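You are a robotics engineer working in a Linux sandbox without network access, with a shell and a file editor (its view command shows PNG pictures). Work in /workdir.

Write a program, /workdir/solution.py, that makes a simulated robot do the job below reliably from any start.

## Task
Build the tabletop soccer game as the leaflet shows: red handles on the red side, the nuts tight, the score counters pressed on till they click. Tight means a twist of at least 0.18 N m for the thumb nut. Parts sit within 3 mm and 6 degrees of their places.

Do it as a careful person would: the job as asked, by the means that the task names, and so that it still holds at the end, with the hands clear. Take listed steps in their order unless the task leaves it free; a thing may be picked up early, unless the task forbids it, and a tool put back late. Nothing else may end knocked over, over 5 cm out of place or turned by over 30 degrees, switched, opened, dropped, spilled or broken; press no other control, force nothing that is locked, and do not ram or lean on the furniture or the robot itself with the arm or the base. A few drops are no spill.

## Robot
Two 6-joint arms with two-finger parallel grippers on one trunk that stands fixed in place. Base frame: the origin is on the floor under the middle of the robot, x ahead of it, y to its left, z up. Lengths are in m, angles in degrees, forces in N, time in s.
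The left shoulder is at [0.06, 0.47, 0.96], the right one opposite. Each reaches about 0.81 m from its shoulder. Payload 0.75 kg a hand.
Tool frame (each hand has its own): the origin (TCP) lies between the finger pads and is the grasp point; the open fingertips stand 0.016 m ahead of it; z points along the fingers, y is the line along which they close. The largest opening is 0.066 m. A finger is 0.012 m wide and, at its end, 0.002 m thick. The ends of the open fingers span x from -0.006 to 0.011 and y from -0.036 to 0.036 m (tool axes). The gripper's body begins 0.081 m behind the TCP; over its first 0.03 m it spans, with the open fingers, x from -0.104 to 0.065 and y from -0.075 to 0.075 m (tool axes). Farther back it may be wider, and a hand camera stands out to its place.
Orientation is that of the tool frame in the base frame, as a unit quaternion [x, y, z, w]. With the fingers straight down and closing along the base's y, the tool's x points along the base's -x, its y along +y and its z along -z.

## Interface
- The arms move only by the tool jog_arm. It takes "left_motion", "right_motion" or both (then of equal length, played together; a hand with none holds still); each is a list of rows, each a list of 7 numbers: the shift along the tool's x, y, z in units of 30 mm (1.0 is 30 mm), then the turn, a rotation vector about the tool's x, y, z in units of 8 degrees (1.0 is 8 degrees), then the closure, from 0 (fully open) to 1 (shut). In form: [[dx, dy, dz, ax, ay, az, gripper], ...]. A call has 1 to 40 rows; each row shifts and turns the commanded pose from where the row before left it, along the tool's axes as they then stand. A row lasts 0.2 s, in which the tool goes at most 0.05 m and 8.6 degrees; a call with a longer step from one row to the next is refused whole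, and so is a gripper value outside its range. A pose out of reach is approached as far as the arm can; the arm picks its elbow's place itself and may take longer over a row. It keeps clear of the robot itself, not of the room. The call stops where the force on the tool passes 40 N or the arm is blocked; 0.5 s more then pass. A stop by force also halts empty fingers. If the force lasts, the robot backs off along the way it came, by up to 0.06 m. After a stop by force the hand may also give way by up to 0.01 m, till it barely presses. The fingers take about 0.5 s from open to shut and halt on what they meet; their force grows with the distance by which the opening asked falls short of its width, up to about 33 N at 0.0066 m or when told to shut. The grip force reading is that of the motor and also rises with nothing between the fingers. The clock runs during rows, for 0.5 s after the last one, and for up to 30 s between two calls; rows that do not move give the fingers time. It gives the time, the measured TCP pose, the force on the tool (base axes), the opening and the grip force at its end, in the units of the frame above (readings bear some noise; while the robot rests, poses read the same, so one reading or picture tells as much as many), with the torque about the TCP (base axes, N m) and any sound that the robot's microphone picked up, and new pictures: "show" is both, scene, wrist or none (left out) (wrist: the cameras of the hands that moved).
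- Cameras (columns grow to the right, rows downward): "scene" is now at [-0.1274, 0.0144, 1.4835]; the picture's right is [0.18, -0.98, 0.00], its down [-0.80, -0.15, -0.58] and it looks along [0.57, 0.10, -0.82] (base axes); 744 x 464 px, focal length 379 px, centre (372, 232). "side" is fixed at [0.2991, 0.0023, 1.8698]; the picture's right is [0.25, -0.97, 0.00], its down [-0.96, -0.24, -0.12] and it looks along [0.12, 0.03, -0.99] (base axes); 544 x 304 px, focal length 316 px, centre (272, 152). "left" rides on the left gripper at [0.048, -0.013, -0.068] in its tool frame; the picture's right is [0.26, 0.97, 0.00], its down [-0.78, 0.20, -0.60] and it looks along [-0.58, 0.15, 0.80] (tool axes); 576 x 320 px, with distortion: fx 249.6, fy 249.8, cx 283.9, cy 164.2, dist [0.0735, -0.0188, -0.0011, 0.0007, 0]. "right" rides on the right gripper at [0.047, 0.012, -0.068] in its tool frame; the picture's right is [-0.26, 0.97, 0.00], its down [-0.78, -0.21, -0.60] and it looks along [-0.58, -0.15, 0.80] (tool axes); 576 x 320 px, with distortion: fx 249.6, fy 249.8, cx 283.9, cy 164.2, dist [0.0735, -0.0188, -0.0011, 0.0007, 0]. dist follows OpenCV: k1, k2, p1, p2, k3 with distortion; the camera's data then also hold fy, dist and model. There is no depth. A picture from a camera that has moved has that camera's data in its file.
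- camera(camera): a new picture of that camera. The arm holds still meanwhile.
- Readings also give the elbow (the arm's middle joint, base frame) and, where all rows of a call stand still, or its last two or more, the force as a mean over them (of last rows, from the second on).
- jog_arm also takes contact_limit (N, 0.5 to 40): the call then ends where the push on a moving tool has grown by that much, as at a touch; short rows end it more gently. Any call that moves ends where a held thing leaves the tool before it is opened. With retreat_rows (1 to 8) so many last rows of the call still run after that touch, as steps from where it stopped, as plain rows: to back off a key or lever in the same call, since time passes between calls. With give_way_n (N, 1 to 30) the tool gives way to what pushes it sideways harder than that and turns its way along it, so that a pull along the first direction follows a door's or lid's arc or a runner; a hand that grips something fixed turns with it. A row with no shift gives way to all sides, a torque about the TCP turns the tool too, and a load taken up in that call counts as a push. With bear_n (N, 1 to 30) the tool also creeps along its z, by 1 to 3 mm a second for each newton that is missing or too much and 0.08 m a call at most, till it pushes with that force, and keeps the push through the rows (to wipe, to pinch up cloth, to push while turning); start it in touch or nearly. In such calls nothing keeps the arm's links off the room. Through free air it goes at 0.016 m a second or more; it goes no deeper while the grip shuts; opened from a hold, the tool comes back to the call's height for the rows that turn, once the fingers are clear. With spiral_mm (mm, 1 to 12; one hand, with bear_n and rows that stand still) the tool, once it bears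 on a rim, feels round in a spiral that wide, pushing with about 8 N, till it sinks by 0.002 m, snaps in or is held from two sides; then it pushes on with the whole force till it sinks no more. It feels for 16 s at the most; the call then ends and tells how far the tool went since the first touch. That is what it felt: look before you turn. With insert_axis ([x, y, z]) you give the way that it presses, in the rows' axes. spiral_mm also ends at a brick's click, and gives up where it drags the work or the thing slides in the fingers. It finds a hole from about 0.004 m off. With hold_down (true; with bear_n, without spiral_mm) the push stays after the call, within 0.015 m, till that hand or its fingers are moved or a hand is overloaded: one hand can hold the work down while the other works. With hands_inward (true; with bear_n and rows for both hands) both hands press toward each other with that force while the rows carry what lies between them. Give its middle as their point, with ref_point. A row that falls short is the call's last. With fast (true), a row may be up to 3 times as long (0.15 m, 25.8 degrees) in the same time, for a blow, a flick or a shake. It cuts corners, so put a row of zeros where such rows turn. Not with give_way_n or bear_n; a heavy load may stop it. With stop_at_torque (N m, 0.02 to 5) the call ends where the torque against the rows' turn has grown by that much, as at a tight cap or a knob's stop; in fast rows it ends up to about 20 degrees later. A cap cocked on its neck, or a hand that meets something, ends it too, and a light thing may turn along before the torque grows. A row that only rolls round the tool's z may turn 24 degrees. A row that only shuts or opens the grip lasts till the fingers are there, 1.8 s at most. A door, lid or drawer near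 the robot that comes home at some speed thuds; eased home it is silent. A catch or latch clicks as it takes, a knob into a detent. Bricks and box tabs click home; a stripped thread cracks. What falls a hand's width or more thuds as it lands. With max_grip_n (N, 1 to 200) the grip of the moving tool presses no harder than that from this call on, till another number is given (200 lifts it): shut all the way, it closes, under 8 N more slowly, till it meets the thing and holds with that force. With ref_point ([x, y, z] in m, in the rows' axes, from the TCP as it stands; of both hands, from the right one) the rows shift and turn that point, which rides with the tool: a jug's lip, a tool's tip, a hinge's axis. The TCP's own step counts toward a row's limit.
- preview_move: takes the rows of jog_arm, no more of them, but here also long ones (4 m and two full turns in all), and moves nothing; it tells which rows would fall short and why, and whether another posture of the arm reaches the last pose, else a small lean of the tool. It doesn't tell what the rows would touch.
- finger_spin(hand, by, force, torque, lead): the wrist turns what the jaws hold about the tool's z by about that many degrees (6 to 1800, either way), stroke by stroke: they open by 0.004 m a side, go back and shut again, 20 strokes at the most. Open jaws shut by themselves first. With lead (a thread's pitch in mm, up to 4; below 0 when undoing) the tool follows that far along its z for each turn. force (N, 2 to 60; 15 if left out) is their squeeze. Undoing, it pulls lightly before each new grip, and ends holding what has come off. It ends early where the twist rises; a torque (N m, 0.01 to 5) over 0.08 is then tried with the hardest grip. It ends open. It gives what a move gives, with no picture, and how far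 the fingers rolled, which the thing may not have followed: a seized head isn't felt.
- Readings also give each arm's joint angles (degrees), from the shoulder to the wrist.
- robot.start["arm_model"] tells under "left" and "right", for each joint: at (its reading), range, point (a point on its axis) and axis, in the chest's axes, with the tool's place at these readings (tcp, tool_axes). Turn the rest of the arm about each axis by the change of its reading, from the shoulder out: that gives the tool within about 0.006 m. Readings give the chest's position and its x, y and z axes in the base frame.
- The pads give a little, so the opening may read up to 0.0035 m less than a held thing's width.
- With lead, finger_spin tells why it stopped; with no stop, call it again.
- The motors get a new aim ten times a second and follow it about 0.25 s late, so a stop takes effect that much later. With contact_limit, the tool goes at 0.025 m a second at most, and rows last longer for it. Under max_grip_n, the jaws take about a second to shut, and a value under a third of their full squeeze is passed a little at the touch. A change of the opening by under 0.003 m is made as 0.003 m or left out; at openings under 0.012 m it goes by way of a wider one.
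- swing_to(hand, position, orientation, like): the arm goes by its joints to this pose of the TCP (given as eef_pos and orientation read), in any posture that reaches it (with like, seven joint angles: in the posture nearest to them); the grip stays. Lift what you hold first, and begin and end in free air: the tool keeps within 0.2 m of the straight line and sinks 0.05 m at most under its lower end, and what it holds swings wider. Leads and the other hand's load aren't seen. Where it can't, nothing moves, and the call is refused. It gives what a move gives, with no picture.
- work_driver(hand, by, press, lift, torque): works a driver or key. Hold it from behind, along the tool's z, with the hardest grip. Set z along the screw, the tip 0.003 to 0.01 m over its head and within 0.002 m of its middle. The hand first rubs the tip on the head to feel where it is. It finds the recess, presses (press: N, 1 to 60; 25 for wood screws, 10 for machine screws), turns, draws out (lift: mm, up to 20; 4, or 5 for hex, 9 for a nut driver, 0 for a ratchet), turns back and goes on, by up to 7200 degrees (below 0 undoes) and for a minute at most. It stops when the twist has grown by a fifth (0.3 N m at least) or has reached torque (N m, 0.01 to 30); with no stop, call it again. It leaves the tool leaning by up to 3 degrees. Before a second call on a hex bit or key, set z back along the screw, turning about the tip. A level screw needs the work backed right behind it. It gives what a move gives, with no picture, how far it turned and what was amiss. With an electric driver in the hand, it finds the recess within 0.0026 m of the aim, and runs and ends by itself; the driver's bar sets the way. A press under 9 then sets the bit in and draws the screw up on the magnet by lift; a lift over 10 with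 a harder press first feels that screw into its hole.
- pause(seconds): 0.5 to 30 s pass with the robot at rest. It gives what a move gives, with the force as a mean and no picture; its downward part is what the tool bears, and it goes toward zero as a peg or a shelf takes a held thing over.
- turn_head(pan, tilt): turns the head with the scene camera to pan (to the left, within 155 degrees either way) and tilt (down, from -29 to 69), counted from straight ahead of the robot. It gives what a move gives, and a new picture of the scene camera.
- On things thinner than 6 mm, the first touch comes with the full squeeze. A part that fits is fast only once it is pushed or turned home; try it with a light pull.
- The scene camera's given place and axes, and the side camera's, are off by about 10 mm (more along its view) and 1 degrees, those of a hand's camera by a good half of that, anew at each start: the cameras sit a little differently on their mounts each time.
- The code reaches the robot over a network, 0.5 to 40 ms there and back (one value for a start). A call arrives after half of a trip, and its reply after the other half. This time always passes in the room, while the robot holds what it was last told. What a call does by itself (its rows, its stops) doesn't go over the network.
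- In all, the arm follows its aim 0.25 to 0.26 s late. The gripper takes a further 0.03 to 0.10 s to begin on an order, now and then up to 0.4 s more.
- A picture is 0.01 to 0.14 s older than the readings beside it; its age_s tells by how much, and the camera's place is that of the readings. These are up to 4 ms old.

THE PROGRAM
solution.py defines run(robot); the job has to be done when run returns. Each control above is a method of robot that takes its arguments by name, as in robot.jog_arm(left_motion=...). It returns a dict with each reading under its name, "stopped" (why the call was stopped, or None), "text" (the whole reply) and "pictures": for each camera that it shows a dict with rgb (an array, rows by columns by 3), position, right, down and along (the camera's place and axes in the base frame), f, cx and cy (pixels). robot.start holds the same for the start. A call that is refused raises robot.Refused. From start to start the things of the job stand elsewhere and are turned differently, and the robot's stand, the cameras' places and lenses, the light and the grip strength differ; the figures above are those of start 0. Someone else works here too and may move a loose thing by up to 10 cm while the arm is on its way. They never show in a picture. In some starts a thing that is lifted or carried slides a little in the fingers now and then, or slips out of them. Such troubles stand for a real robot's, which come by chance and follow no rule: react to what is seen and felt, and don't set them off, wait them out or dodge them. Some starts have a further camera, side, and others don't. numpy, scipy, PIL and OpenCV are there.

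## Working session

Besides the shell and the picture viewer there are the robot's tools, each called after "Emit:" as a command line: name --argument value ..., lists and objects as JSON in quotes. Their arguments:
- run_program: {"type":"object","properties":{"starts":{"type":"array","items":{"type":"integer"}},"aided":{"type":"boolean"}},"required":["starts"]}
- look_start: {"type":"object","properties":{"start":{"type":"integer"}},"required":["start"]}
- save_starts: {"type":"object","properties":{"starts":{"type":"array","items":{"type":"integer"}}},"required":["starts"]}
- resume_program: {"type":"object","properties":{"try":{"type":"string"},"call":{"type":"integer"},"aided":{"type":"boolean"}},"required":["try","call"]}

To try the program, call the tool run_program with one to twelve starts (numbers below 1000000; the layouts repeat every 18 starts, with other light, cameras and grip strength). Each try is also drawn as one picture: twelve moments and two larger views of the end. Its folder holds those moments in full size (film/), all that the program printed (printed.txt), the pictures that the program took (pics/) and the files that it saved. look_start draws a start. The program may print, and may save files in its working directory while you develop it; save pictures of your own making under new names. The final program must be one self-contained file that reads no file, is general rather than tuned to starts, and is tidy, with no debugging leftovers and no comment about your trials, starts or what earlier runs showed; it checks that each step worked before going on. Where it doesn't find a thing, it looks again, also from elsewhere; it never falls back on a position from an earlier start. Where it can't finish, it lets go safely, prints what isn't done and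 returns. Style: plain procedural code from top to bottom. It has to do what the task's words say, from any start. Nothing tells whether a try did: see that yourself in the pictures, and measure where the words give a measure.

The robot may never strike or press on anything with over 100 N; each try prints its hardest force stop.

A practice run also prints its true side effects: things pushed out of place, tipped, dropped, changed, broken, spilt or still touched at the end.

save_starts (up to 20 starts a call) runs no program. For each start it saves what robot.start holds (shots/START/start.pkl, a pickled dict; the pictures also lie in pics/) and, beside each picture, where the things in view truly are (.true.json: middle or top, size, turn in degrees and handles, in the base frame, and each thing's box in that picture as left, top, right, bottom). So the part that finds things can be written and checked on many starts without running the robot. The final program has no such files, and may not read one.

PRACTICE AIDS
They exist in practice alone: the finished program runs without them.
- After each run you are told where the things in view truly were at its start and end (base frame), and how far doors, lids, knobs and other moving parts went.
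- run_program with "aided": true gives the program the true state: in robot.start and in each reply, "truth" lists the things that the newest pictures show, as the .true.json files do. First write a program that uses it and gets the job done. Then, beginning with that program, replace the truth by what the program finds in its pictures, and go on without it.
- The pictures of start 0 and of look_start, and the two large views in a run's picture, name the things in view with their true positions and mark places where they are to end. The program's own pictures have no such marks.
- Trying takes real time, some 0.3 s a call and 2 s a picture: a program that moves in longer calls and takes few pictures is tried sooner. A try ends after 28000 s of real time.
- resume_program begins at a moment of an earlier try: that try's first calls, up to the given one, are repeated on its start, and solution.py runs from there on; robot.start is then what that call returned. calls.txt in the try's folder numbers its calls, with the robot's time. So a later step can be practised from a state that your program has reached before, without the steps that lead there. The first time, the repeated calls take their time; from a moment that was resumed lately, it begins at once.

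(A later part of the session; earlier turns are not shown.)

```bash
cd /workdir; cat src/j_fitting.py src/k_job.py
```

```text
# ---------------------------------------------------------------- fitting parts

ENTRY = dict(goal=58 * MM, rod=16 * MM, rail=21 * MM, nut=9 * MM, counter=7 * MM)  # height over the seat at the first touch
RAIL_HOLE = np.array([125, 0, 0]) * MM
TIGHT, WRIST_FRICTION = 0.18, 0.04  # N m


def past_part(hand, view):
    """The view with a blank where the held part is."""
    arm, mask = ARMS[hand], np.zeros(view["hidden"].shape, np.uint8)
    for corners in arm["holds"]["model"]["corners"]:
        shade(view, mask, apply(inverse(arm["mount"]) @ arm["grip"], corners), 1)
    return dict(view, hidden=view["hidden"] | (cv2.dilate(mask, np.ones((7, 7))) > 0), layers={0: view["layers"][0]})


def sight_box(view, mm):
    """Measures the box, which may be `mm` off, in a picture from close above it."""
    box = THINGS["box"]
    T, score = measure(view, box, box["T"], np.diag([mm, mm, 0.5 * mm, 0.15 * mm, 0.15 * mm, 0.3 * mm]), blockers(others(box)))
    print("  box", round(score, 2), nudge_between(box["T"], T).round(1))  # DEV
    keep(view, "box", [(box, T)])  # DEV
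    if score < least_score(box) - 0.15:
        box["checked"] = False
        raise RuntimeError("the box isn't where it was")
    place(box, T)
    return T


def sight(hand, seat, mm):
    """Measures the held part and the box in one picture. Gives the pose of the seat."""
    thing, view = ARMS[hand]["holds"], wrist_view(hand)
    if not look_in_hand(hand, view):
        raise RuntimeError("it has slipped in the fingers")
    view = past_part(hand, view)
    T = sight_box(view, mm)
    if thing["kind"] == "counter":
        goal = THINGS[thing["name"].replace("counter", "goal")]
        G, score = measure(view, goal, goal["T"], np.diag([1, 1, 0.5, 0.2, 0.2, 0.5]) * mm / 2, blockers(fixtures(goal)))
        print("  goal", round(score, 2), nudge_between(goal["T"], G).round(1))  # DEV
        goal.update(T=G, seat=inverse(T) @ G)
        T = G @ inverse(seats_of(goal)[0])
    return T @ seat


def line_up(hand, seat):
    """Holds the part over its seat and measures both. Gives the pose of the seat."""
    entry = ENTRY[ARMS[hand]["holds"]["kind"]]
    travel(hand, tool_for(hand, raised(THINGS["box"]["T"] @ seat, entry + 0.045)))
    glide(hand, tool_for(hand, raised(sight(hand, seat, 3), entry + 0.02)))
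    return sight(hand, seat, 1.5)


def enter(hand, seat, depth, play, lead=np.zeros(3), sounding=False):
    """Lowers the part's point `lead` by `depth` mm into its seat, where it has so many mm of play along and across the box.
    Where it stands up on the rim, it is tried again beside the spots that failed. Gives the pose of the seat.
    A picture may be some mm off along its line of sight; with `sounding`, a first touch on the rim shows by how much."""
    T, entry, axes = line_up(hand, seat), ENTRY[ARMS[hand]["holds"]["kind"]], THINGS["box"]["T"][:3, :3]
    ray = (tool_for(hand, T) @ ARMS[hand]["mount"] - T)[:3, 3] @ axes
    spots = np.mgrid[-4:4.1:0.25, -4:4.1:0.25, :1].reshape(3, -1).T
    spot = 3.5 * sounding * np.cross(UP, ray) / length(ray[:2])
    landings, bias, stray = [], np.zeros(3), np.zeros(3)
    for _ in range(20):
        leeway = 3 * (sounding and not landings)
        rim = tool_for(hand, pose(axes @ (spot + bias - stray) * MM) @ raised(T, entry))
        settle(hand, raised(rim, (3 + leeway) * MM), 0.8)
        feel(hand, rim[2, 3] - (depth + 2.5 + leeway) * MM, first=4)
        stray[:2] += 0.3 * ((apply(held_pose(hand), lead) - apply(T, lead)) @ axes / MM - spot - bias)[:2]
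        T = sight(hand, seat, 1)
        landings.append((apply(held_pose(hand), lead) - apply(raised(T, entry), lead)) @ axes / MM)
        bias = sounding * ray / ray[2] * max(landed[2] for landed in landings)
        landed = landings[-1] - bias
        print("  try", spot[:2].round(1), "landed", landed.round(1), "bias", bias.round(1), nudge_between(T, held_pose(hand))[3:].round(1))  # DEV
        if -landed[2] > depth - 1.5 * (not sounding and length(landed[:2] / play) < 0.7):
            return T
        hope = np.exp(-length(spots) / 0.6)
        for landed in landings - bias:
            hope *= 1 - 0.85 * np.exp(-0.5 * np.square((spots - landed)[:, :2] / play).sum(1))
        spot = spots[cv2.GaussianBlur(hope.reshape(33, 33), (0, 0), 2.5).argmax()]
        relax(hand)
        glide(hand, raised(tool_pose(hand), 3 * MM))
    raise RuntimeError("it doesn't go in")


def push_home(hand, T):
    """Lowers a part that has entered its seat as far as it goes, and lets go of it."""
    left = feel(hand, tool_for(hand, T)[2, 3] - 5 * MM, give=3.5, step=3)
    print("  home", round(left - 5, 1), nudge_between(T, held_pose(hand)).round(1))  # DEV
    let_go(hand, T)


def fit_goal(hand, seat):
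    push_home(hand, enter(hand, seat, 4.5, (0.45, 0.9)))


def centre_rod(hand, seat):
    """Slides and turns the gripped rod in its slots till its players stand in the middle, and lets go of it."""
    for _ in range(5):
        T = sight(hand, seat, 1.5)
        miss = nudge_between(raised(T, 1.5 * MM), held_pose(hand))
        print("  centre", miss.round(1))  # DEV
        if length(miss[:2]) < 1.2 and miss[2] < 2.5 and length(miss[3:]) < 6:
            break
        glide(hand, tool_for(hand, raised(T, 1.5 * MM)), 4 * MM, free=False)
    let_go(hand, T)


def fit_rod(hand, seat):
    enter(hand, seat, 7, (2, 9))
    centre_rod(hand, seat)


def fit_rail(hand, seat):
    """The hole between the fingers goes over its stud first. Then the far end is lowered."""
    def tipped(lift):
        return pose(RAIL_HOLE) @ turn("y", lift / 250 / DEG) @ pose(-RAIL_HOLE)

    T = enter(hand, seat @ tipped(12), 4.5, (0.8, 0.8), RAIL_HOLE) @ inverse(tipped(12))
    drift = (apply(held_pose(hand), RAIL_HOLE) - apply(T, RAIL_HOLE)) * [0.5, 0.5, 0]
    glide(hand, tool_for(hand, pose(drift) @ raised(T, ENTRY["rail"] - 7 * MM) @ tipped(-1)), free=False)
    push_home(hand, sight(hand, seat, 1))


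def drop_rail_end(rail, seat):
    """One end of the rail lies on top of its stud. The fingers close on it there, which centres it, and let it drop."""
    box = THINGS["box"]
    high = max(apply(rail["T"], [RAIL_HOLE, -RAIL_HOLE]), key=lambda hole: hole[2])
    end = np.sign(apply(inverse(box["T"]), high)[0]) * RAIL_HOLE / MM + (0, 0, 27)
    grasps = np.array([G for G, *_ in fan(end, Y, -Z, range(-30, 31, 10), 20, 3)])
    hand, tool = hover_for(rail, box["T"] @ seat @ grasps, 0.02)
    set_opening(hand, 0.044)
    tool = inverse(box["T"]) @ tool
    tool = sight_box(wrist_view(hand), 2) @ tool
    settle(hand, tool)
    set_opening(hand, 0)
    set_opening(hand, 0.034)
    rail.update(T=box["T"] @ seat, checked=False)
    lift(hand)


def stroke_for(hand, T, grasp):
    """The tool's poses along the longest clockwise turn that the arm can give a nut that stands at T."""
    tools = pose(T[:3, 3]) @ turn("z", np.arange(360, -360, -3.9)) @ grasp
    bounds = np.flatnonzero(np.diff(np.r_[0, strain(hand, tools) < 0.85, 0])).reshape(-1, 2)
    first, last = max(bounds, key=lambda pair: pair[1] - pair[0], default=(0, 0))
    spare = max(last - first - 80, 0) // 2
    return tools[first + spare:last - spare][:80]


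def twist(hand):
    """The clockwise torque that the wrist gives, less its own friction."""
    return -np.dot(STATE["reply"][hand + "_wrist_torque"], read_pose(hand)[:3, 2]) - WRIST_FRICTION


def give_stroke(hand, tools):
    """Turns the gripped nut, bearing lightly on it, until the twist rises. The first steps are short, and go on
    while the nut resists. Gives the twist that it has borne twice in those steps."""
    relax(hand)
    path = joints_for(hand, raised(tools, -1.2 * MM)) - joints_for(hand, tools[0]) + read_joints(hand)
    twists, borne = [], 0.0
    for k in range(1, min(9, len(path))):
        follow({hand: path[k:k + 1]}, rest=False, free=False)
        twists.append(twist(hand))
        borne = sorted([0.0] + twists)[-2]
        if borne > 1.5 * TIGHT or (k > 2 and max(twists[-3:]) < TIGHT / 2):
            break
    for q in path[len(twists) + 2:][::-4][::-1] if borne < TIGHT else ():
        follow({hand: [q]}, rest=False, free=False)
        twists.append(twist(hand))
        if twists[-1] - min(twists[-3:]) > 0.1 or length((arm_pose(hand, q) - read_pose(hand))[:2, 3]) > 4.5 * MM:
            break
    print("    stroke", len(tools), "borne %.2f" % borne, *(np.array(twists) * 100).round().astype(int), "|", opening(hand), nudge_between(arm_pose(hand, ARMS[hand]["planned"]), read_pose(hand)).round(1))  # DEV
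    relax(hand)
    return borne


def fit_nut(hand, seat):
    """Sets the nut on its stud, with the camera facing the box, and gives it a first turn."""
    box, nut = THINGS["box"], ARMS[hand]["holds"]
    tools = stroke_for(hand, box["T"] @ seat, inverse(ARMS[hand]["grip"]))
    if len(tools):
        tools = tools[np.argmax(tools[:max(len(tools) - 25, 1), :3, 0] @ box["T"][:3, :3] @ seat[:3, 3]):]
        seat = seat @ turn("z", yaw_of(tools[0] @ ARMS[hand]["grip"]) - yaw_of(box["T"] @ seat))
    enter(hand, seat, 1.8, (0.6, 0.6), sounding=True)
    relax(hand)
    T = held_pose(hand)
    ARMS[hand]["holds"] = None
    nut.update(T=T, started=True, facing=0.2 * UP)
    tools = pose(T[:3, 3]) @ turn("z", -3.9 * np.arange(len(tools))) @ pose(-T[:3, 3]) @ tool_pose(hand)
    tools = tools[np.logical_and.accumulate(np.isfinite(strain(hand, tools)))]
    if len(tools):
        give_stroke(hand, tools)
    set_opening(hand, 0.038)
    lift(hand)


def screw_down(nut, seat):
    """Runs the nut down its stud stroke by stroke, until it has borne more twist than is asked for in two grips running."""
    options = [(hand, lean, len(stroke_for(hand, nut["T"], nut_grasp(lean)))) for hand in HANDS for lean in range(0, 31, 5)]
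    hand, lean, steps = max(options, key=lambda option: min(option[2], 60) - 0.7 * option[1] - 100 * (option[2] < 14)
                            - length(middle_of(nut) - shoulder(option[0])))
    if steps < 8:
        raise RuntimeError("its stud is out of reach")
    park(other_hand(hand))
    set_opening(hand, 0.038)
    travel(hand, raised(stroke_for(hand, nut["T"], nut_grasp(lean))[0], 0.025))
    turned, heights, twists = 0, [], [0, 0, 0]
    while not nut["fast"] and len(heights) < 45:
        view = wrist_view(hand)
        T, score = measure(view, nut, nut["T"], np.diag([2, 2, 1, 1, 1, 0.01]), (), (1, 2))
        keep(view, "spin", [(nut, T)])  # DEV
        print("  nut", hand, lean, round(score, 2), show(T))  # DEV
        nut["T"], tools = T, stroke_for(hand, T, nut_grasp(lean))
        if score < least_score(nut) - 0.25 or len(tools) < 6:
            raise RuntimeError("it isn't where it was")
        heights.append((T - THINGS["box"]["T"] @ seat)[2, 3] / MM)
        if turned > 1200 and heights[-1] > max(2.5, heights[1] - turned / 900 + 0.5):
            nut["started"] = False
            raise RuntimeError("it doesn't take the thread")
        settle(hand, tools[0], 1.2)
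        set_opening(hand, 0)
        twists.append(give_stroke(hand, tools))
        nut["fast"] = min(twists[-2:]) > 1.15 * TIGHT or min(twists[-4:]) > TIGHT
        set_opening(hand, 0.038)
        reached = length(joints_for(hand, tools) - read_joints(hand)).argmin()
        turned += 3.9 * reached
        if not nut["fast"]:
            follow({hand: joints_for(hand, tools[:reached + 1:4][::-1])}, rest=False, free=False)
    lift(hand)


def press(hand, counter, step):
    """Pushes down on the counter, harder and harder, until it is heard to click."""
    start = tool_pose(hand)
    ARMS[hand]["planned"] = read_joints(hand)
    try:
        for down in np.arange(step, 40, step):
            if "snap" not in STATE["heard"] and STATE["reply"][hand + "_ft_force"][2] < 36:
                follow({hand: [joints_for(hand, raised(start, -down * MM))]}, rest=False, free=False)
                print("    press", down, STATE["reply"][hand + "_ft_force"], ((tool_pose(hand) - start)[:3, 3] / MM).round(1))  # DEV
    except RuntimeError:
        regain_aim(hand)
    counter["fast"] = "snap" in STATE["heard"]


def fit_counter(hand, seat):
    STATE["heard"] = ""
    T = enter(hand, seat, 2.2, (0.6, 0.6), sounding=True)
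    press(hand, ARMS[hand]["holds"], 2)
    let_go(hand, T)


def press_on(counter):
    """Presses a counter that stands on its pegs home from above, with the fingertips astride its beads."""
    hand, tool = hover_for(counter, counter["T"] @ np.array([G for G, *_ in fan((0, 0, 26.5), X, -Z, range(-20, 21, 5), 0, 0)]), 0)
    set_opening(hand, 0.006)
    settle(hand, raised(tool, 4 * MM))
    STATE["heard"] = ""
    press(hand, counter, 4)
    relax(hand)
    lift(hand)


FITTERS = dict(goal=fit_goal, rod=fit_rod, rail=fit_rail, nut=fit_nut, counter=fit_counter)


# ---------------------------------------------------------------- the job

STEPS = [("red goal", "blue goal"), ("red keeper rod", "blue keeper rod"), ("red striker rod", "blue striker rod"),
         ("rail 1", "rail 2"), ("nut 1", "nut 2", "nut 3", "nut 4"), ("red counter", "blue counter")]
SEATED = dict(goal=(2.4, 2.4), rod=(2.4, 6), rail=(3.5, 8), nut=(3, 3), counter=(3, 3))  # mm across and above, as seen


def persist(title, step, *arguments, times=14):
    """Repeats a step until it says that it is done, freeing the hands after each mishap. False if it never does."""
    STATE["letdowns"], mishap = [], False
    for _ in range(times):
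        try:
            for hand in HANDS if mishap else ():
                free_hand(hand)
            mishap = False
            if step(*arguments):
                return True
        except RuntimeError as trouble:
            print("%s: %s" % (title, trouble))
            STATE["letdowns"] += [arm.pop("bound for") for arm in ARMS.values() if "bound for" in arm]
            mishap = True
    return False


def get_bearings():
    """Finds the table and the box, calibrates the hands on it, and sees roughly where everything else is."""
    for hand in HANDS:
        park(hand)
    call("turn_head", pan=5, tilt=50)
    view = scene_view()
    find_table(view)
    survey(view, [THINGS["box"]])
    if THINGS["box"]["T"] is None or not calibrate():
        return False
    view = scene_view()
    correct_head_camera(view)
    find_table(view)
    survey(view, list(THINGS.values())[1:])
    return True


def take_stock():
    """Takes a close look at every part, so that the box is not dragged into one."""
    parts = [THINGS[name] for names in STEPS for name in names]
    for part in parts:
        if part["T"] is not None and not part["checked"]:
            look_for(part)
    for part in parts:
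        if not part["checked"]:
            locate(part)
    return True


def move(part):
    """Picks the part up and fits it, or sets it down where it can be taken the right way."""
    hop = plan_hop(part)
    print("plan", part["name"], hop["hand"], round(hop["cost"], 1), round(hop["taking"], 1), tiltof(hop["before"] @ hop["grasp"]), tiltof(hop["after"] @ hop["grasp"]), "w%d" % (hop["width"] / MM), show(hop["after"]), hop["last"])  # DEV
    if hop["taking"] > 8 and part["kind"] != "rod":
        slide, taking = best_slide(part)
        print("  slide", slide, taking)  # DEV
        if taking < hop["taking"] - 4:
            return slide_part(part, slide)
    if not np.isfinite(hop["cost"]):
        raise RuntimeError("no grasp reaches it")
    take_hold(part, hop)
    ARMS[hop["hand"]]["may carry"] = True
    lift(hop["hand"])
    if hop["last"]:
        FITTERS[part["kind"]](hop["hand"], inverse(THINGS["box"]["T"]) @ hop["after"])
    else:
        set_down(hop["hand"], hop["after"])
    part["started"] = hop["last"]


def adjust_rod(rod):
    """The rod lies in its slots, but off the middle or with its players raised."""
    hop = plan_hop(rod, with_rests=[False])
    print("plan adjust", rod["name"], hop["hand"], round(hop["cost"], 1), tiltof(hop["before"] @ hop["grasp"]), tiltof(hop["after"] @ hop["grasp"]), show(hop["after"]))  # DEV
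    if not np.isfinite(hop["cost"]):
        raise RuntimeError("no grasp reaches it")
    take_hold(rod, hop)
    centre_rod(hop["hand"], inverse(THINGS["box"]["T"]) @ hop["after"])


def advance(part):
    """Looks at the part and takes it one stage further. True once it is seen in its place, and is fast if it has to be."""
    box, kind = THINGS["box"], part["kind"]
    if not locate(part):
        raise RuntimeError("it isn't to be seen")
    if not box["checked"] and not locate(box):
        raise RuntimeError("the box isn't to be seen")
    seat, across, above = seating(part)
    print("seating %s: across %.1f above %.1f" % (part["name"], across, above))  # DEV
    if across < SEATED[kind][0] and -6 < above < SEATED[kind][1] and (part["fast"] or kind not in ("nut", "counter")):
        part.update(fitted=True, seat=seat, T=box["T"] @ seat)
        return True
    part["fast"] = False
    place(box, levelled(box["T"]))
    try:
        if kind == "nut" and across < 6 and above < 12 and (above < 4.5 or part.get("started")):
            screw_down(part, seat)
        elif kind == "rod" and (across < 22 and above < 8 or THINGS["rail 1"]["fitted"]):
            adjust_rod(part)
        elif kind == "rail" and across < 9 and 15 < above < 26 and abs(part["T"][2, 0]) > 0.04 and part.pop("started", False):
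            drop_rail_end(part, seat)
        elif kind == "counter" and across < 3 and above < 5 and part.pop("started", False):
            press_on(part)
        else:
            move(part)
    finally:
        box["checked"] = False
    return False


def assemble():
    """Fits the parts in the leaflet's order; within a step, the one that is easiest to take comes first.
    The rods are free to slide, so they are looked at once more in the end."""
    box, home = THINGS["box"], None
    for names in STEPS + [(name,) for name in STEPS[1] + STEPS[2]]:
        if not THINGS["rail 1"]["fitted"] and (home is None or box["T"] is None or length(middle_of(box) - home) > 0.025):
            persist("box", bring_box, times=6)
            home = middle_of(box) if box["T"] is not None else None
            checkpoint("box")  # DEV
        for name in names:
            if THINGS[name]["fitted"]:
                THINGS[name].update(fitted=False, checked=False)
        while parts := [THINGS[name] for name in names if not THINGS[name]["fitted"]]:
            part = parts[0] if len(parts) == 1 else min(parts, key=lambda part: np.inf if part["T"] is None else plan_hop(part)["cost"])
            if not persist(part["name"], advance, part):
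                return
            checkpoint(part["name"].replace(" ", "_"))  # DEV


def clear_hands():
    for hand in HANDS:
        free_hand(hand)
        park(hand)
    return True


def run(robot):
    robot = Spy(robot)  # DEV
    wake(robot)
    list_things()
    if persist("bearings", get_bearings, times=4):
        checkpoint("cal")  # DEV
        persist("parts", take_stock, times=3)
        checkpoint("stock")  # DEV
        assemble()
    persist("hands", clear_hands, times=4)
    undone = [name for names in STEPS for name in names if not THINGS[name]["fitted"]]
    print("Not fitted: " + ", ".join(undone) if undone else "The game is built.")
```

```bash
cd /workdir; cat probe2.py; cat sum.sh seg.sh st_enter.py vv.py t_j.py; cat dev.py
```

```text
# ======== development harness
import pickle,os,time,glob,traceback
np.set_printoptions(precision=2,suppress=True,linewidth=200)
CAP=[4400]
class Spy:
    def __init__(s,robot):
        import sys; sys.stdout=open('log.txt','a',buffering=1); s.r=robot; s.start=robot.start; s.Refused=robot.Refused; s.n=0; s.truth={}
    def __getattr__(s,name):
        def f(**k):
            r=getattr(s.r,name)(**k); s.n+=1
            e=extra(r)
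            if r.get('clock',0)>CAP[0]: raise TimeoutError('dev cap')
            for t in r.get('truth',[]):
                c=np.array(t.get('centre',t.get('top',[0,0,0]))); L=s.truth.setdefault(t['name'],[])
                held=any(a['holds'] and length(c-np.array(r[h+'_eef_pos']))<0.16 and t['name'].split()[-1][:3] in a['holds']['name'] for h,a in ARMS.items())
                if L and not held and min(length(c-p) for p in L)>0.004: print('   TRUE',s.n,t['name'],c,t.get('yaw'),t.get('tilt'),'moved %.0f'%(1000*min(length(c-p) for p in L)))
                if not held and (not L or min(length(c-p) for p in L)>0.004): L.append(c)
            if name not in('jog_arm','camera','swing_to','turn_head') or r.get('stopped') or any(w in ' '.join(e).lower() for w in ('sound','heard','click','thud','spiral','left the','short')) or 'bear_n' in k:
                print('   [%d %s]'%(s.n,name),[l[:110] for l in e if not l.startswith('stops so far')])
            return r
        return f
def extra(r): return [l for l in r['text'].split('\n') if l and not l.startswith(('left','right','chest','head','clock','It is shown'))]
def strip(): return {n:{k:t[k] for k in t if k in('T','fitted','seat','checked','fast','misses','started','facing')} for n,t in THINGS.items()}
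def checkpoint(tag):
    n=STATE['robot'].n
    pickle.dump(({h:dict(a,holds=a['holds'] and a['holds']['name']) for h,a in ARMS.items()},{k:v for k,v in STATE.items() if k not in('robot','reply')},strip(),n),open('ck_%s.pkl'%tag,'wb')); open('ck.txt','a').write('%s %s\n'%(tag,mark(STATE['reply'])))
    print('== checkpoint',tag,'call',n,'clock',STATE['reply'].get('clock'),'cpu %.0f'%time.process_time())
def restore(robot,path):
    a,s,t,n=pickle.load(open(path,'rb')); list_things(); STATE.clear(); STATE.update(heard='',letdowns=[]); STATE.update(s,robot=robot,reply=robot.start); robot.n=n
    for k in t: THINGS[k].update(t[k])
    for h in a: ARMS[h]=dict(a[h],holds=a[h]['holds'] and THINGS[a[h]['holds']])
KEEP=[0]
def keep(view,tag,items=()):
    KEEP[0]+=1; print(' v%d'%KEEP[0],end='' if tag.startswith('hand') else '\n')
    pickle.dump((dict(view,layers={},hidden=np.packbits(view['hidden']),rgb=cv2.imencode('.jpg',view['rgb'].astype(np.uint8),[1,97])[1]),[(t['name'],T) for t,T in items],strip()),open('view_%03d_%s.pkl'%(KEEP[0],tag.replace(' ','_')),'wb'))
def show(T): return '(%.1f %.1f %.1f yaw %.1f tilt %.1f)'%(*T[:3,3]*1000,yaw_of(T),np.degrees(np.arccos(np.clip(T[2,2],-1,1))))
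def tiltof(T): return round(np.degrees(np.arccos(min(1,-T[2,2]))))
def load(f):
    v,items,st=pickle.load(open(f,'rb'))
    if v['rgb'].ndim<3: v['rgb']=cv2.imdecode(v['rgb'],1); v['hidden']=np.unpackbits(v['hidden'])[:v['rgb'][...,0].size].reshape(v['rgb'].shape[:2])>0
    v['rgb']=v['rgb'].astype(np.float32); return v,items,st
def mark(r): return ('%.3f %.3f '%(r['left_eef_pos'][0],r['right_eef_pos'][1]))+'%.3f'%r['left_eef_pos'][2]
r=$1; shift
for s in "$@"; do echo "--- $s: $(grep checkpoint runs/${r}_start$s/log.txt | awk '{printf "%s@%d(%d) ", $3,$7,$5}')"; grep -E "^[a-z0-9 ]+: |built|Not fitted" runs/${r}_start$s/log.txt | grep -v "^seating" | cut -c1-110 | uniq -c; done
# seg.sh RUN START "from pattern" "to pattern" [width]
grep -v "^ v[0-9]*$" runs/$1_start$2/log.txt | sed 's/^  in hand \([0-9.]*\) \[[^]]*\] v[0-9]*/ h\1/; s/soccer game //; s/stopped in //; s/; the commanded pose.*//; s/ jog_arm//' | tr -s ' ' | sed -n "/$3/,/$4/p" | grep -v "eef_pos" | cut -c1-${5:-130}
import re,sys,glob
kind=sys.argv[2]
for f in sorted(glob.glob('runs/%s_start*/log.txt'%sys.argv[1])):
    L=open(f).read().split('\n'); cur=None; out=[]
    for l in L:
        m=re.match(r'plan (.*?) (left|right) \S+ \S+ (\d+) (\d+) w\d+ \((\S+) (\S+).* True',l)
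        if l.startswith('plan'):
            cur=None
            if m and kind in m.group(1): cur=['%s %s %s t%s (%d,%d)'%(f.split('start')[1][:-8],m.group(1)[:6],m.group(2)[0],m.group(4),float(m.group(5)),float(m.group(6)))]; out.append(cur)
        if cur is None: continue
        if 'feel' in l: fe=re.findall(r'(\S+/\S+)',l)
        m=re.search(r'landed \[(.*?)\] bias \[(.*?)\]',l)
        if m:
            a=[float(x) for x in m.group(1).split()]; b=[float(x) for x in m.group(2).split()]
            cur.append('[%.1f %.1f z%.1f %s]'%(a[0]+b[0],a[1]+b[1],a[2]+b[2],fe[-1]))
        if l.startswith('seating'): cur.append('-> '+l.split(':')[1].replace(' across','').replace('above ','')); cur=None
    for c in out: print(' '.join(c[:8]+(['...%d'%len(c)]+c[-2:] if len(c)>8 else [])))
from dev import *
list_things()
fs=[f for a in sys.argv[2:] for f in sorted(glob.glob('runs/%s*/view_%s*.pkl'%(sys.argv[1],a if not a.isdigit() else '%03d'%int(a))))]
ims=[]
for f in fs:
    v,items,st=load(f)
    its=[(THINGS[n]['model'],T) for n,T in items]
    im=draw(v,its,2,gamma=.75,blockers=its+[(THINGS[n]['model'],t['T']) for n,t in st.items() if t['fitted'] and t['T'] is not None and n not in dict(items)]); im=fitto(im,int(os.environ.get('W',640)),1000)
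    cv2.putText(im,os.path.basename(f)[5:-4],(5,18),0,.6,(0,255,0),2); ims.append(im)
grid(ims,'v/v.png',min(len(ims),int(os.environ.get('C',2))))
from dev import *
for n in sys.argv[2:]:
  for f in sorted(glob.glob('runs/%s/view_%03d*'%(sys.argv[1],int(n)))):
    v,items,st=load(f); print(os.path.basename(f),v['joints'],show(v['tool']))
import glob,pickle,sys,time,os
from util import up,grid
for _f in sorted(glob.glob('/workdir/src/*.py')): exec(compile(open(_f).read(),_f,'exec'))
exec(open('/workdir/probe2.py').read())
if 'TABLE' not in globals(): TABLE=.74
def loadrun(run):
    L=pickle.load(open(glob.glob(f'/workdir/runs/{run:03d}_*/log.pkl')[0],'rb'))
    return L,lambda i:view_of(L[i][4]['pictures'][L[i][1]])
def draw(v,items,k=3,flip=True,crop=None,gamma=1,blockers=()):
    im=cv2.resize((255*(v['rgb'][:,:,::-1]/255)**gamma).astype(np.uint8),None,fx=k,fy=k,interpolation=cv2.INTER_CUBIC)
    eye=inverse(v['T']); allp=[]
    for m,T in items:
        p,n,_,_=outline(v,m,eye@T,[(a,eye@b) for a,b in blockers],4000)
        if not len(p): continue
        uv=project(v,apply(eye@T,p)); allp.append(uv)
        for p in (uv+.5)*k-.5: cv2.circle(im,tuple(int(x*16) for x in p),10,(255,0,255),-1,cv2.LINE_AA,4)
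    if crop=='auto':
        uv=np.vstack(allp); a=np.maximum(uv.min(0)-15,0).astype(int); b=(uv.max(0)+15).astype(int)
        im=im[int(a[1]*k):int(b[1]*k),int(a[0]*k):int(b[0]*k)]; crop=None
    if flip: im=im[::-1,::-1].copy()
    if crop: im=im[int(crop[1]*k):int(crop[3]*k),int(crop[0]*k):int(crop[2]*k)].copy()
    return im.copy()
def fitto(im,w,h):
    s=min(w/im.shape[1],h/im.shape[0]); return cv2.resize(im,None,fx=s,fy=s,interpolation=cv2.INTER_AREA if s<1 else cv2.INTER_CUBIC)
def readpose(r,h): return pose(r[h+'_eef_pos'],Rotation.from_quat(r[h+'_orientation']).as_matrix())
def jointsof(r,h): return np.array(r[h+'_joint angles'])[[0,1,3,4,5,6]]*([1]*6 if h=='right' else [-1,1,1,-1,1,-1])
def wedge(w,s,back=-55):
    k=(16-back)/36
    return np.array([[-5,0,16],[5,0,16],[-5,1.53,16],[5,1.53,16]]+[[x,y,back] for x in (-5-12.4*k,5+7.5*k) for y in (3.45*k,1.53+15.77*k)])*[1,s,1]+[0,s*w*500,0]
def hidefingers(v,G,w,grow=5):
    m=np.zeros(v['hidden'].shape,np.uint8)
    for s in (1,-1):
        cv2.fillConvexPoly(m,cv2.convexHull(project(v,apply(inverse(G),wedge(w,s)*MM)).round().astype(np.int32)),1)
    v['hidden']=v['hidden']|(cv2.dilate(m,np.ones((grow,grow)))>0)
def world(i):
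    s,t=pickle.load(open('/workdir/cache/w%d.pkl'%i,'rb')); list_things(); STATE.clear(); STATE.update(s)
    for n in t: THINGS[n]['T']=t[n]
    a=pickle.load(open('/workdir/runs/012_start0/ck_cal.pkl','rb'))[0]
    for h in HANDS: ARMS[h]=a[h]
def topview(k=1):
    H=heights_of(others()); im=cv2.applyColorMap((ramp(H,TABLE,TABLE+.09)**.6*255).astype(np.uint8),cv2.COLORMAP_VIRIDIS)
    im[cells_of(np.array([STATE['front'],0]))[0]]=255
    return im
def topfinish(im): return im[40:330,130:770][::-1,::-1].copy()
def toppoly(im,pts,c): i,j=cells_of(pts); cv2.polylines(im,[np.c_[j,i].astype(np.int32)],True,c,1)
```

```bash
cd /workdir; sh sum.sh 039 0 1 2 6 8 9 11 12 13 15 16 17 | cut -c1-260 | head -220
```

```text
--- 0: cal@139(40) stock@379(105) box@571(221) red_goal@712(296) blue_goal@863(382) blue_keeper_rod@952(423) red_keeper_rod@1045(464) blue_striker_rod@1191(529) red_striker_rod@1271(566) rail_1@1356(608) rail_2@1500(678) nut_1@1864(975) nut_2@2521(1478) nut_4@
      1 red goal: the fingers don't get down beside it
      1 rail 2: the arm was stopped: stopped in row 6 (right hand): the held thing left the tool; the commanded pose i
      1 nut 2: the arm was stopped: stopped in row 1 (right hand): the held thing left the tool; the commanded pose is
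      1 nut 3: the fingers don't get down beside it
      1 blue counter: it doesn't go in
--- 1: cal@141(39) stock@282(72) box@381(131) blue_goal@465(182) red_goal@613(267) red_keeper_rod@693(309) blue_keeper_rod@787(348) red_striker_rod@883(395) blue_striker_rod@971(438) rail_1@1061(482) rail_2@1206(553) nut_3@1571(842) 
      6 nut 2: no grasp reaches it
      1 nut 2: it isn't where it was
      1 nut 2: no grasp reaches it
      1 nut 2: it isn't where it was
      1 nut 2: no grasp reaches it
      2 nut 2: it isn't where it was
      1 nut 2: no grasp reaches it
      1 Not fitted: nut 1, nut 2, nut 4, red counter, blue counter
--- 2: cal@137(40) stock@285(81) box@392(141) blue_goal@494(202) red_goal@712(321) red_keeper_rod@859(389) blue_keeper_rod@1005(453) red_striker_rod@1089(492) blue_striker_rod@1171(531) rail_2@1265(575) rail_1@1408(643) nut_1@1831(969) nut_2@2227(1290) nut_3@2
      1 red goal: the fingers don't get down beside it
      1 red keeper rod: the arm was stopped: stopped in row 4 (left hand): the held thing left the tool; the commanded
      1 blue counter: the fingers haven't closed on it
      1 The game is built.
--- 6: cal@135(42) stock@270(71) box@372(131) blue_goal@475(185) red_goal@708(322) red_keeper_rod@777(357) blue_keeper_rod@866(401) red_striker_rod@935(434) blue_striker_rod@1017(472) rail_1@1107(515) rail_2@1261(591) nut_2@1636(905) nut_3@2062(1239) nut_4@246
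      1 nut 1: the arm was stopped: a row fell short
      1 nut 1: it isn't to be seen
      1 nut 1: it isn't where it was
      1 nut 1: it isn't to be seen
      2 nut 1: it isn't where it was
      1 nut 1: it isn't to be seen
      1 nut 1: the arm was stopped: stopped in row 11 (left hand): the force on the tool passed its limit at 48 N (the
      1 nut 1: the arm was stopped: stopped in row 16 (left hand): the force on the tool passed its limit at 64 N (the
--- 8: cal@137(40) stock@277(68) box@370(125) red_goal@460(181) blue_goal@603(263) blue_keeper_rod@673(299) red_keeper_rod@769(341) red_striker_rod@946(416) blue_striker_rod@1014(449) 
     13 rail 1: the box isn't where it was
      1 rail 1: the fingers don't get down beside it
      1 Not fitted: rail 1, rail 2, nut 1, nut 2, nut 3, nut 4, red counter, blue counter
--- 9: cal@142(41) stock@265(70) box@366(130) blue_goal@471(188) red_goal@660(283) red_keeper_rod@750(323) blue_keeper_rod@830(360) blue_striker_rod@917(398) red_striker_rod@1007(442) rail_2@1095(485) rail_1@1278(575) nut_1@1689(908) nut_4@2402(1454) nut_3@291
      1 nut 3: the fingers don't get down beside it
      1 nut 3: it isn't where it was
      2 red counter: the fingers don't get down beside it
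      1 The game is built.
--- 11: cal@136(39) stock@304(85) box@417(148) blue_goal@520(211) red_goal@679(298) red_keeper_rod@764(338) blue_keeper_rod@858(380) blue_striker_rod@1027(452) red_striker_rod@1100(487) rail_2@1192(529) rail_1@1285(572) nut_3@1802(911) nut_2@2386(1309) nut_4@2
      1 blue striker rod: the arm was stopped: stopped in row 6 (left hand): the held thing left the tool; the command
      1 nut 2: it isn't where it was
      1 Not fitted: red counter
--- 12: cal@135(41) stock@230(61) box@336(121) red_goal@426(173) blue_goal@585(255) blue_keeper_rod@658(293) red_keeper_rod@742(330) red_striker_rod@836(370) blue_striker_rod@986(435) rail_2@1364(609) rail_1@1505(679) nut_1@1850(974) nut_3@2191(1269) nut_2@262
      2 rail 2: the fingers don't get down beside it
      1 red counter: it doesn't go in
      1 red counter: the arm was stopped: stopped in row 12 (right hand): the force on the tool passed its limit at 60
      1 red counter: it doesn't go in
--- 13: cal@139(40) stock@264(72) box@376(135) blue_goal@465(186) red_goal@621(270) red_keeper_rod@689(304) blue_keeper_rod@783(346) blue_striker_rod@875(384) red_striker_rod@948(420) rail_2@1047(466) rail_1@1208(542) nut_1@1652(883) nut_2@2224(1319) nut_4@268
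      1 rail 1: the arm was stopped: stopped in row 9 (right hand): the held thing left the tool; the commanded pose i
      1 nut 4: the fingers don't get down beside it
      1 The game is built.
--- 15: cal@131(39) stock@251(68) box@359(126) blue_goal@441(177) red_goal@577(257) red_keeper_rod@647(294) blue_keeper_rod@734(332) blue_striker_rod@816(368) red_striker_rod@898(404) rail_1@1035(475) rail_2@1121(517) nut_2@1521(833) nut_1@1910(1152) nut_4@229
      1 The game is built.
--- 16: cal@138(39) stock@278(73) box@390(135) blue_goal@476(186) red_goal@615(266) red_keeper_rod@692(305) blue_keeper_rod@792(349) red_striker_rod@883(391) blue_striker_rod@963(429) rail_1@1045(471) rail_2@1128(512) nut_2@1537(832) nut_1@1899(1135) nut_4@231
      1 red counter: the fingers haven't closed on it
      1 The game is built.
--- 17: cal@139(40) stock@265(66) box@364(122) blue_goal@453(167) red_goal@590(246) red_keeper_rod@673(284) blue_keeper_rod@763(327) red_striker_rod@844(365) blue_striker_rod@924(401) rail_1@1009(441) rail_2@1189(534) nut_1@1579(837) nut_4@2204(1304) nut_2@262
      1 rail 2: the arm was stopped: stopped in row 5 (right hand): the held thing left the tool; the commanded pose i
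      1 nut 1: it isn't where it was
      1 red counter: the fingers haven't closed on it
      1 The game is built.
```

```bash
cd /workdir; python st_enter.py 039 nut | cut -c1-230
```

```text
0 nut 1 r t0 (366,-17) [-3.7 -1.6 z3.9 4.0/9] [-0.7 -0.4 z0.6 1.2/5] ->  1.1 7.7
0 nut 2 r t10 (521,-65) [7.0 -9.1 z29.0 14.6/-1] [-30.0 5.2 z19.8 -5.5/2] ->  33.8 -69.1
0 nut 2 r t20 (524,-64) [3.2 -4.1 z0.3 2.0/10] [-0.3 -0.3 z-3.0 3.4/8] ->  0.5 6.7
0 nut 4 l t0 (436,217) [-2.4 3.8 z1.0 2.2/14] [0.2 0.7 z-2.1 1.5/6] ->  0.3 5.9
0 nut 3 l t10 (588,167) [-3.4 -3.8 z0.7 2.2/9] [-0.3 0.2 z-2.6 1.2/2] ->  2.0 3.1
1 nut 3 r t0 (390,-106) [3.6 1.9 z0.7 2.8/7] [0.1 0.3 z-2.8 1.3/6] ->  2.7 2.3
1 nut 2 r t10 (552,-106) [-0.9 6.0 z8.3 4.1/2] [6.4 -2.5 z3.5 -0.3/2] ->  48.6 -87.4
1 nut 2 l t0 (389,142) ->  48.7 -87.5
1 nut 2 l t0 (391,143) ->  49.3 -87.6
1 nut 2 l t0 (391,142) ->  48.5 -87.5
1 nut 2 l t0 (390,143) ->  48.0 -86.7
1 nut 2 l t0 (391,143) ->  49.4 -86.0
1 nut 2 l t0 (390,143) ->  50.3 -83.6
1 nut 2 l t0 (389,142) ->  50.1 -86.0
1 nut 2 l t0 (389,143) ->  50.8 -82.8
1 nut 2 l t0 (389,142)
11 nut 3 r t5 (298,-76) [2.1 2.8 z0.3 3.5/9] [0.3 -0.1 z-2.6 1.5/10] ->  2.2 5.6
11 nut 2 r t0 (459,-79) [-1.4 3.6 z-0.9 2.3/12] [-0.1 0.1 z-4.1 1.0/11] ->  0.8 5.9
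11 nut 4 l t5 (301,172) [6.7 1.7 z-0.3 2.4/10] [-0.3 -0.6 z-2.7 1.5/16] ->  1.3 6.8
11 nut 1 l t5 (462,167) [0.8 -3.0 z0.4 3.1/10] [0.1 0.2 z-0.3 2.8/10] [-0.4 -0.1 z-3.0 1.1/9] ->  1.1 7.9
12 nut 1 r t0 (446,-92) [0.7 0.1 z-4.4 2.6/9] [1.4 0.1 z-1.7 3.7/9] [0.6 0.0 z-4.1 1.6/10] ->  0.9 5.6
12 nut 3 r t0 (282,-89) [0.8 -4.6 z0.3 3.3/11] [0.2 -0.3 z0.0 2.5/6] [-0.3 -0.5 z-2.3 1.5/6] ->  1.0 5.1
12 nut 2 l t0 (452,156) [-0.4 4.0 z0.9 2.7/14] [0.6 -0.7 z0.1 3.1/10] [-1.1 -1.4 z0.5 2.6/10] [0.8 0.2 z-2.6 0.7/13] ->  1.1 7.7
12 nut 4 l t0 (289,163) [-3.1 1.7 z1.6 1.7/12] [-0.5 0.2 z0.9 2.6/14] [0.3 0.3 z-1.1 1.2/9] ->  1.5 8.1
13 nut 1 r t0 (336,-56) [2.0 2.0 z1.2 2.7/10] [0.4 0.0 z-1.7 1.4/7] ->  0.9 6.0
13 nut 2 r t10 (498,-58) [0.1 4.1 z0.0 1.8/13] [-2.3 2.0 z-0.1 3.6/14] [-3.4 6.6 z-0.2 2.4/10] [-0.5 -2.1 z-0.0 1.6/11] [0.1 0.0 z-3.3 1.1/12] ->  0.2 5.6
13 nut 4 l t10 (342,191) ->  152.2 -0.8
13 nut 4 l t15 (343,191) [3.1 -1.8 z0.5 4.3/2] [2.2 2.1 z0.8 4.4/6] [0.0 -0.3 z-2.6 0.7/15] ->  1.3 7.7
13 nut 3 l t5 (504,186) [1.5 -1.9 z0.3 3.5/6] [-0.2 -0.1 z-3.1 1.3/4] ->  0.8 6.4
15 nut 2 r t0 (287,-106) [2.1 3.1 z-0.1 2.8/13] [-0.0 0.0 z-3.2 1.4/12] ->  1.1 6.0
15 nut 1 r t0 (452,-108) [-1.3 3.9 z0.2 2.9/8] [-2.2 0.9 z-0.1 1.7/10] [2.4 -0.6 z-0.3 2.4/13] [0.1 0.0 z-0.7 3.2/7] [0.1 -0.2 z-3.2 0.7/6] ->  1.1 7.0
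15 nut 4 r t20 (292,143) [-0.2 4.2 z-0.1 3.4/4] [-3.0 1.0 z0.1 2.8/9] [-3.0 7.0 z0.5 4.3/1] [-0.8 -0.1 z-0.3 3.6/7] [0.5 -0.6 z-1.8 2.1/2] ->  0.8 6.8
15 nut 3 l t0 (447,139) [0.1 -4.0 z-0.2 1.9/11] [-0.6 -0.1 z-2.4 2.3/8] ->  0.5 7.3
16 nut 2 r t0 (264,-77) [3.2 1.7 z0.7 2.1/10] [-2.8 -0.5 z0.6 2.9/11] [0.1 -0.1 z-2.8 1.1/10] ->  0.8 5.9
16 nut 1 r t0 (427,-82) [0.8 1.8 z-1.0 2.5/9] [0.0 -0.2 z-4.3 2.1/2] ->  0.6 7.0
16 nut 4 l t0 (267,169) [1.1 -1.4 z0.0 2.9/13] [-0.5 0.0 z-2.4 1.3/13] ->  0.7 5.7
16 nut 3 l t0 (427,167) [2.3 -2.5 z0.4 2.0/11] [-0.6 0.3 z-2.7 1.2/12] ->  0.4 6.8
17 nut 1 r t15 (353,0) ->  123.0 -67.0
17 nut 1 r t15 (353,0) [-0.1 2.6 z-0.1 1.8/10] [-0.3 0.4 z-3.4 1.2/9] ->  1.1 6.2
17 nut 4 r t25 (508,-42) [-2.2 3.0 z0.3 3.5/6] [-1.2 -0.7 z0.2 4.3/6] [0.2 1.3 z-0.2 3.7/3] [-0.2 0.2 z-0.1 3.7/4] [0.2 -0.1 z-0.4 3.9/4] [0.2 0.4 z-1.8 2.6/2] ->  0.6 6.4
17 nut 2 l t0 (420,240) [2.8 -2.3 z3.0 3.1/14] [-0.7 -0.4 z-0.6 1.5/12] ->  1.7 4.0
17 nut 3 l t5 (571,182) [4.1 2.1 z0.8 1.9/13] [0.1 0.4 z-0.5 2.2/13] [0.2 -0.6 z-2.4 1.5/8] ->  0.7 5.9
2 nut 1 r t0 (291,-35) [0.4 2.7 z3.6 1.8/12] [2.2 -2.2 z4.0 2.9/10] [2.3 -1.3 z4.2 3.0/11] [0.5 -0.8 z1.7 1.6/8] ->  2.5 6.7
2 nut 2 r t0 (453,-63) [-2.3 3.9 z1.8 3.5/12] [3.9 -1.2 z2.0 3.1/7] [-0.5 1.5 z1.6 1.5/10] [-1.4 0.5 z0.1 2.4/9] ->  1.4 7.6
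2 nut 3 l t0 (336,207) [2.9 -3.8 z0.5 2.6/9] [0.2 0.4 z-0.3 2.4/11] [-1.9 -0.1 z0.4 2.7/13] [0.1 0.0 z-2.6 1.2/14] ->  1.5 5.7
2 nut 4 l t0 (493,177) [1.5 -2.7 z0.0 3.2/8] [-0.4 -0.3 z-3.0 1.4/8] ->  0.7 6.8
6 nut 2 r t10 (291,85) [0.1 3.7 z0.1 2.3/14] [-1.8 1.3 z0.2 3.8/8] [0.5 0.0 z-3.0 1.0/6] ->  0.4 6.5
6 nut 3 l t5 (292,332) [2.4 -2.9 z-0.2 3.0/17] [-0.2 -0.2 z-2.9 1.3/12] ->  2.0 5.1
6 nut 4 l t0 (454,331) [1.6 -1.8 z0.0 2.5/9] [1.4 0.9 z-0.1 3.1/7] [-0.3 -0.1 z-3.5 0.8/7] ->  1.1 3.9
6 nut 1 l t0 (452,82) ->  203.7 -68.5
6 nut 1 l t0 (453,82) [-1.9 2.8 z1.6 4.7/2] [0.8 1.4 z3.5 4.1/1] [1.4 1.2 z6.9 4.7/2] [3.8 2.7 z3.7 1.6/1] ->  6.3 5.2
6 nut 1 l t0 (451,81) [-3.3 1.4 z2.4 4.4/3] [3.6 5.7 z3.7 2.3/5] [0.4 1.3 z2.1 2.4/1] [0.2 1.7 z3.2 3.6/3] [2.1 2.4 z5.0 4.1/6] [2.5 1.2 z5.6 1.7/10] [0.7 1.5 z6.9 3.0/11] ...15 [2.2 1.7 z5.5 2.3/6] ->  270.3 -70.4
9 nut 1 r t5 (331,14) [5.4 2.0 z0.1 3.3/5] [-2.5 0.7 z1.5 3.5/3] [2.1 -1.8 z0.8 3.4/8] [2.3 -1.4 z1.0 3.4/6] [0.4 -0.4 z-1.7 0.8/5] ->  1.5 4.8
9 nut 4 r t20 (493,14) [3.4 2.5 z1.4 3.8/10] [-0.9 0.4 z1.3 4.4/5] [1.3 -0.6 z-1.9 0.9/7] ->  1.0 7.2
9 nut 3 l t5 (334,259) ->  178.1 0.1
9 nut 3 l t0 (335,260) [2.8 -3.7 z1.7 2.9/13] [0.4 -1.9 z1.8 2.9/10] [-0.7 -0.7 z-0.5 1.9/11] ->  1.9 7.4
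9 nut 2 l t5 (496,252) [1.4 -4.5 z-0.3 2.1/8] [-1.5 1.7 z-0.3 3.0/7] [0.1 0.2 z-3.8 2.2/11] ->  1.5 6.9
```

```bash
cd /workdir; python st_enter.py 039 counter | cut -c1-230; ls runs/039_start2 | grep -v view_; cat runs/039_start2/printed.txt | tail -60 | cut -c1-250
```

```text
0 red co r t0 (431,-43) [3.5 -0.5 z-0.7 2.6/12] [0.2 -0.5 z-5.9 0.2/2] ->  1.2 -0.6
0 blue c l t0 (512,232) [0.1 -1.4 z-6.2 1.3/3] [-0.1 -1.4 z-6.6 3.1/10] [0.0 -0.9 z-6.6 3.2/5] [0.1 -1.5 z-6.7 3.4/6] [0.0 -1.5 z-6.6 3.3/7] [0.1 -1.5 z-6.9 4.0/11] [0.0 -1.5 z-6.6 2.7/7] ...22 [0.5 -1.7 z-6.6 2.9/14] ->  125.9 5.
0 blue c l t0 (549,221) [-3.5 -2.7 z0.1 2.6/7] [-0.3 -0.1 z-2.6 2.0/3] ->  1.5 -0.7
11 blue c r t20 (373,-97) [2.0 0.4 z2.9 4.7/8] [-0.4 0.0 z-2.2 -0.5/2] ->  0.9 -1.5
11 red co l t0 (379,189) ->  366.8 -81.2
11 red co l t0 (379,189) ->  365.9 -82.7
11 red co l t0 (380,190) ->  361.5 -81.0
11 red co l t0 (380,189) ->  360.8 -82.1
11 red co l t0 (379,189) ->  360.9 -82.4
11 red co l t0 (380,190) ->  360.4 -82.5
11 red co l t0 (379,189) ->  361.0 -81.9
11 red co l t0 (380,190) ->  360.5 -83.0
11 red co l t0 (380,190) ->  360.8 -82.3
11 red co l t0 (381,190) ->  360.5 -82.6
11 red co l t0 (381,190) ->  360.7 -78.6
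11 red co l t0 (381,190) ->  359.9 -81.6
11 red co l t0 (381,189) ->  359.5 -80.9
11 red co l t0 (381,190)
12 blue c l t10 (372,179) [-3.3 -0.2 z0.9 3.2/8] [0.0 0.4 z-3.7 1.0/3] ->  1.1 -1.5
12 red co r t0 (362,-108) [1.9 1.4 z-0.7 1.5/11] [-0.6 0.6 z-6.4 -0.8/2] ->  1.6 3.5
12 red co r t0 (361,-106) [-0.1 0.1 z-7.6 0.7/5] [-0.1 0.3 z-8.2 2.4/11] [-0.1 0.4 z-8.2 2.9/8] [-0.1 0.5 z-8.1 4.0/6] [-0.1 0.6 z-8.0 2.9/10] [-0.2 0.5 z-7.7 3.2/10] [-0.2 0.6 z-7.6 2.3/12] ...22 [-0.4 -0.2 z-7.3 3.3/9] ->  83.9 
12 red co r t0 (320,-175) [-0.6 2.0 z13.8 3.6/38] [-0.2 6.8 z14.4 3.2/23] [1.4 8.5 z14.1 2.1/19] [-0.3 7.0 z14.0 2.1/17] [1.1 9.2 z14.4 2.9/13] [1.1 8.3 z14.4 3.2/9] [1.3 8.4 z14.4 2.2/11] ...22 [1.0 9.6 z14.0 2.3/13] ->  83.4 -68
12 red co r t0 (321,-174) [4.2 -1.1 z6.4 3.8/10] [-1.2 -3.0 z6.6 2.6/8] [-0.4 -4.7 z6.6 3.5/10] [-0.6 -4.0 z6.9 3.4/8] [0.3 -3.9 z6.7 3.2/8]
13 blue c r t0 (413,-79) [-4.1 0.0 z-0.8 4.1/8] [0.3 -0.2 z-4.7 1.6/2] ->  0.8 -0.5
13 red co l t30 (422,209) [-1.9 3.1 z3.8 2.5/8] [0.9 -0.1 z0.5 1.6/3] ->  0.9 0.3
15 blue c r t10 (373,-132) [4.0 -2.9 z-0.9 2.3/7] [-0.1 0.9 z-5.7 0.1/3] ->  1.1 -0.3
15 red co l t10 (364,157) [-3.2 -0.3 z0.1 2.3/9] [-1.0 -0.5 z-4.6 0.7/2] ->  0.6 1.6
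16 blue c r t10 (345,-100) [0.4 1.2 z3.3 2.8/7] [1.4 -1.8 z2.0 2.3/10] [0.6 -1.4 z-2.3 -0.2/2] ->  1.0 -1.3
16 red co l t0 (348,187) ->  173.0 5.2
16 red co l t0 (345,188) [1.7 -0.6 z-0.9 3.2/11] [-0.6 0.1 z-6.8 -0.6/3] ->  2.4 -1.5
17 blue c r t0 (399,-39) [-3.6 0.1 z-0.2 2.0/9] [-0.0 0.3 z-4.8 0.8/3] ->  1.1 -1.3
17 red co l t0 (495,233) ->  174.9 7.0
17 red co l t0 (491,234) [3.0 1.9 z0.4 2.6/10] [0.6 0.2 z-3.6 0.7/3] ->  1.5 -1.7
2 blue c r t20 (363,-70) ->  127.1 4.8
2 blue c r t20 (366,-70) [3.4 -3.4 z-0.3 3.0/10] [0.7 1.0 z-5.8 -1.2/2] ->  1.2 0.4
2 red co l t20 (415,212) [-1.7 1.9 z-0.3 2.9/6] [1.7 2.8 z-0.3 3.1/8] [0.5 -1.0 z0.7 3.9/4] [0.0 1.4 z-1.2 2.9/7] [0.2 -1.1 z-2.4 2.0/3] ->  1.1 1.5
9 blue c r t10 (402,-10) [3.3 -0.2 z-0.9 2.7/8] [-0.3 0.7 z-6.8 -1.2/8] ->  2.5 1.1
9 red co l t10 (415,279) [7.4 6.2 z0.6 2.0/10] [-1.7 -1.6 z-0.2 1.6/12] [-0.8 -3.5 z0.3 2.0/13] [-0.6 -0.4 z-5.0 0.3/3] ->  0.8 -1.1
calls.txt
ck.txt
ck_blue_counter.pkl
ck_blue_goal.pkl
ck_blue_keeper_rod.pkl
ck_blue_striker_rod.pkl
ck_box.pkl
ck_cal.pkl
ck_nut_1.pkl
ck_nut_2.pkl
ck_nut_3.pkl
ck_nut_4.pkl
ck_rail_1.pkl
ck_rail_2.pkl
ck_red_counter.pkl
ck_red_goal.pkl
ck_red_keeper_rod.pkl
ck_red_striker_rod.pkl
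ck_stock.pkl
film
film.png
log.txt
pics
printed.txt
solution.py
```

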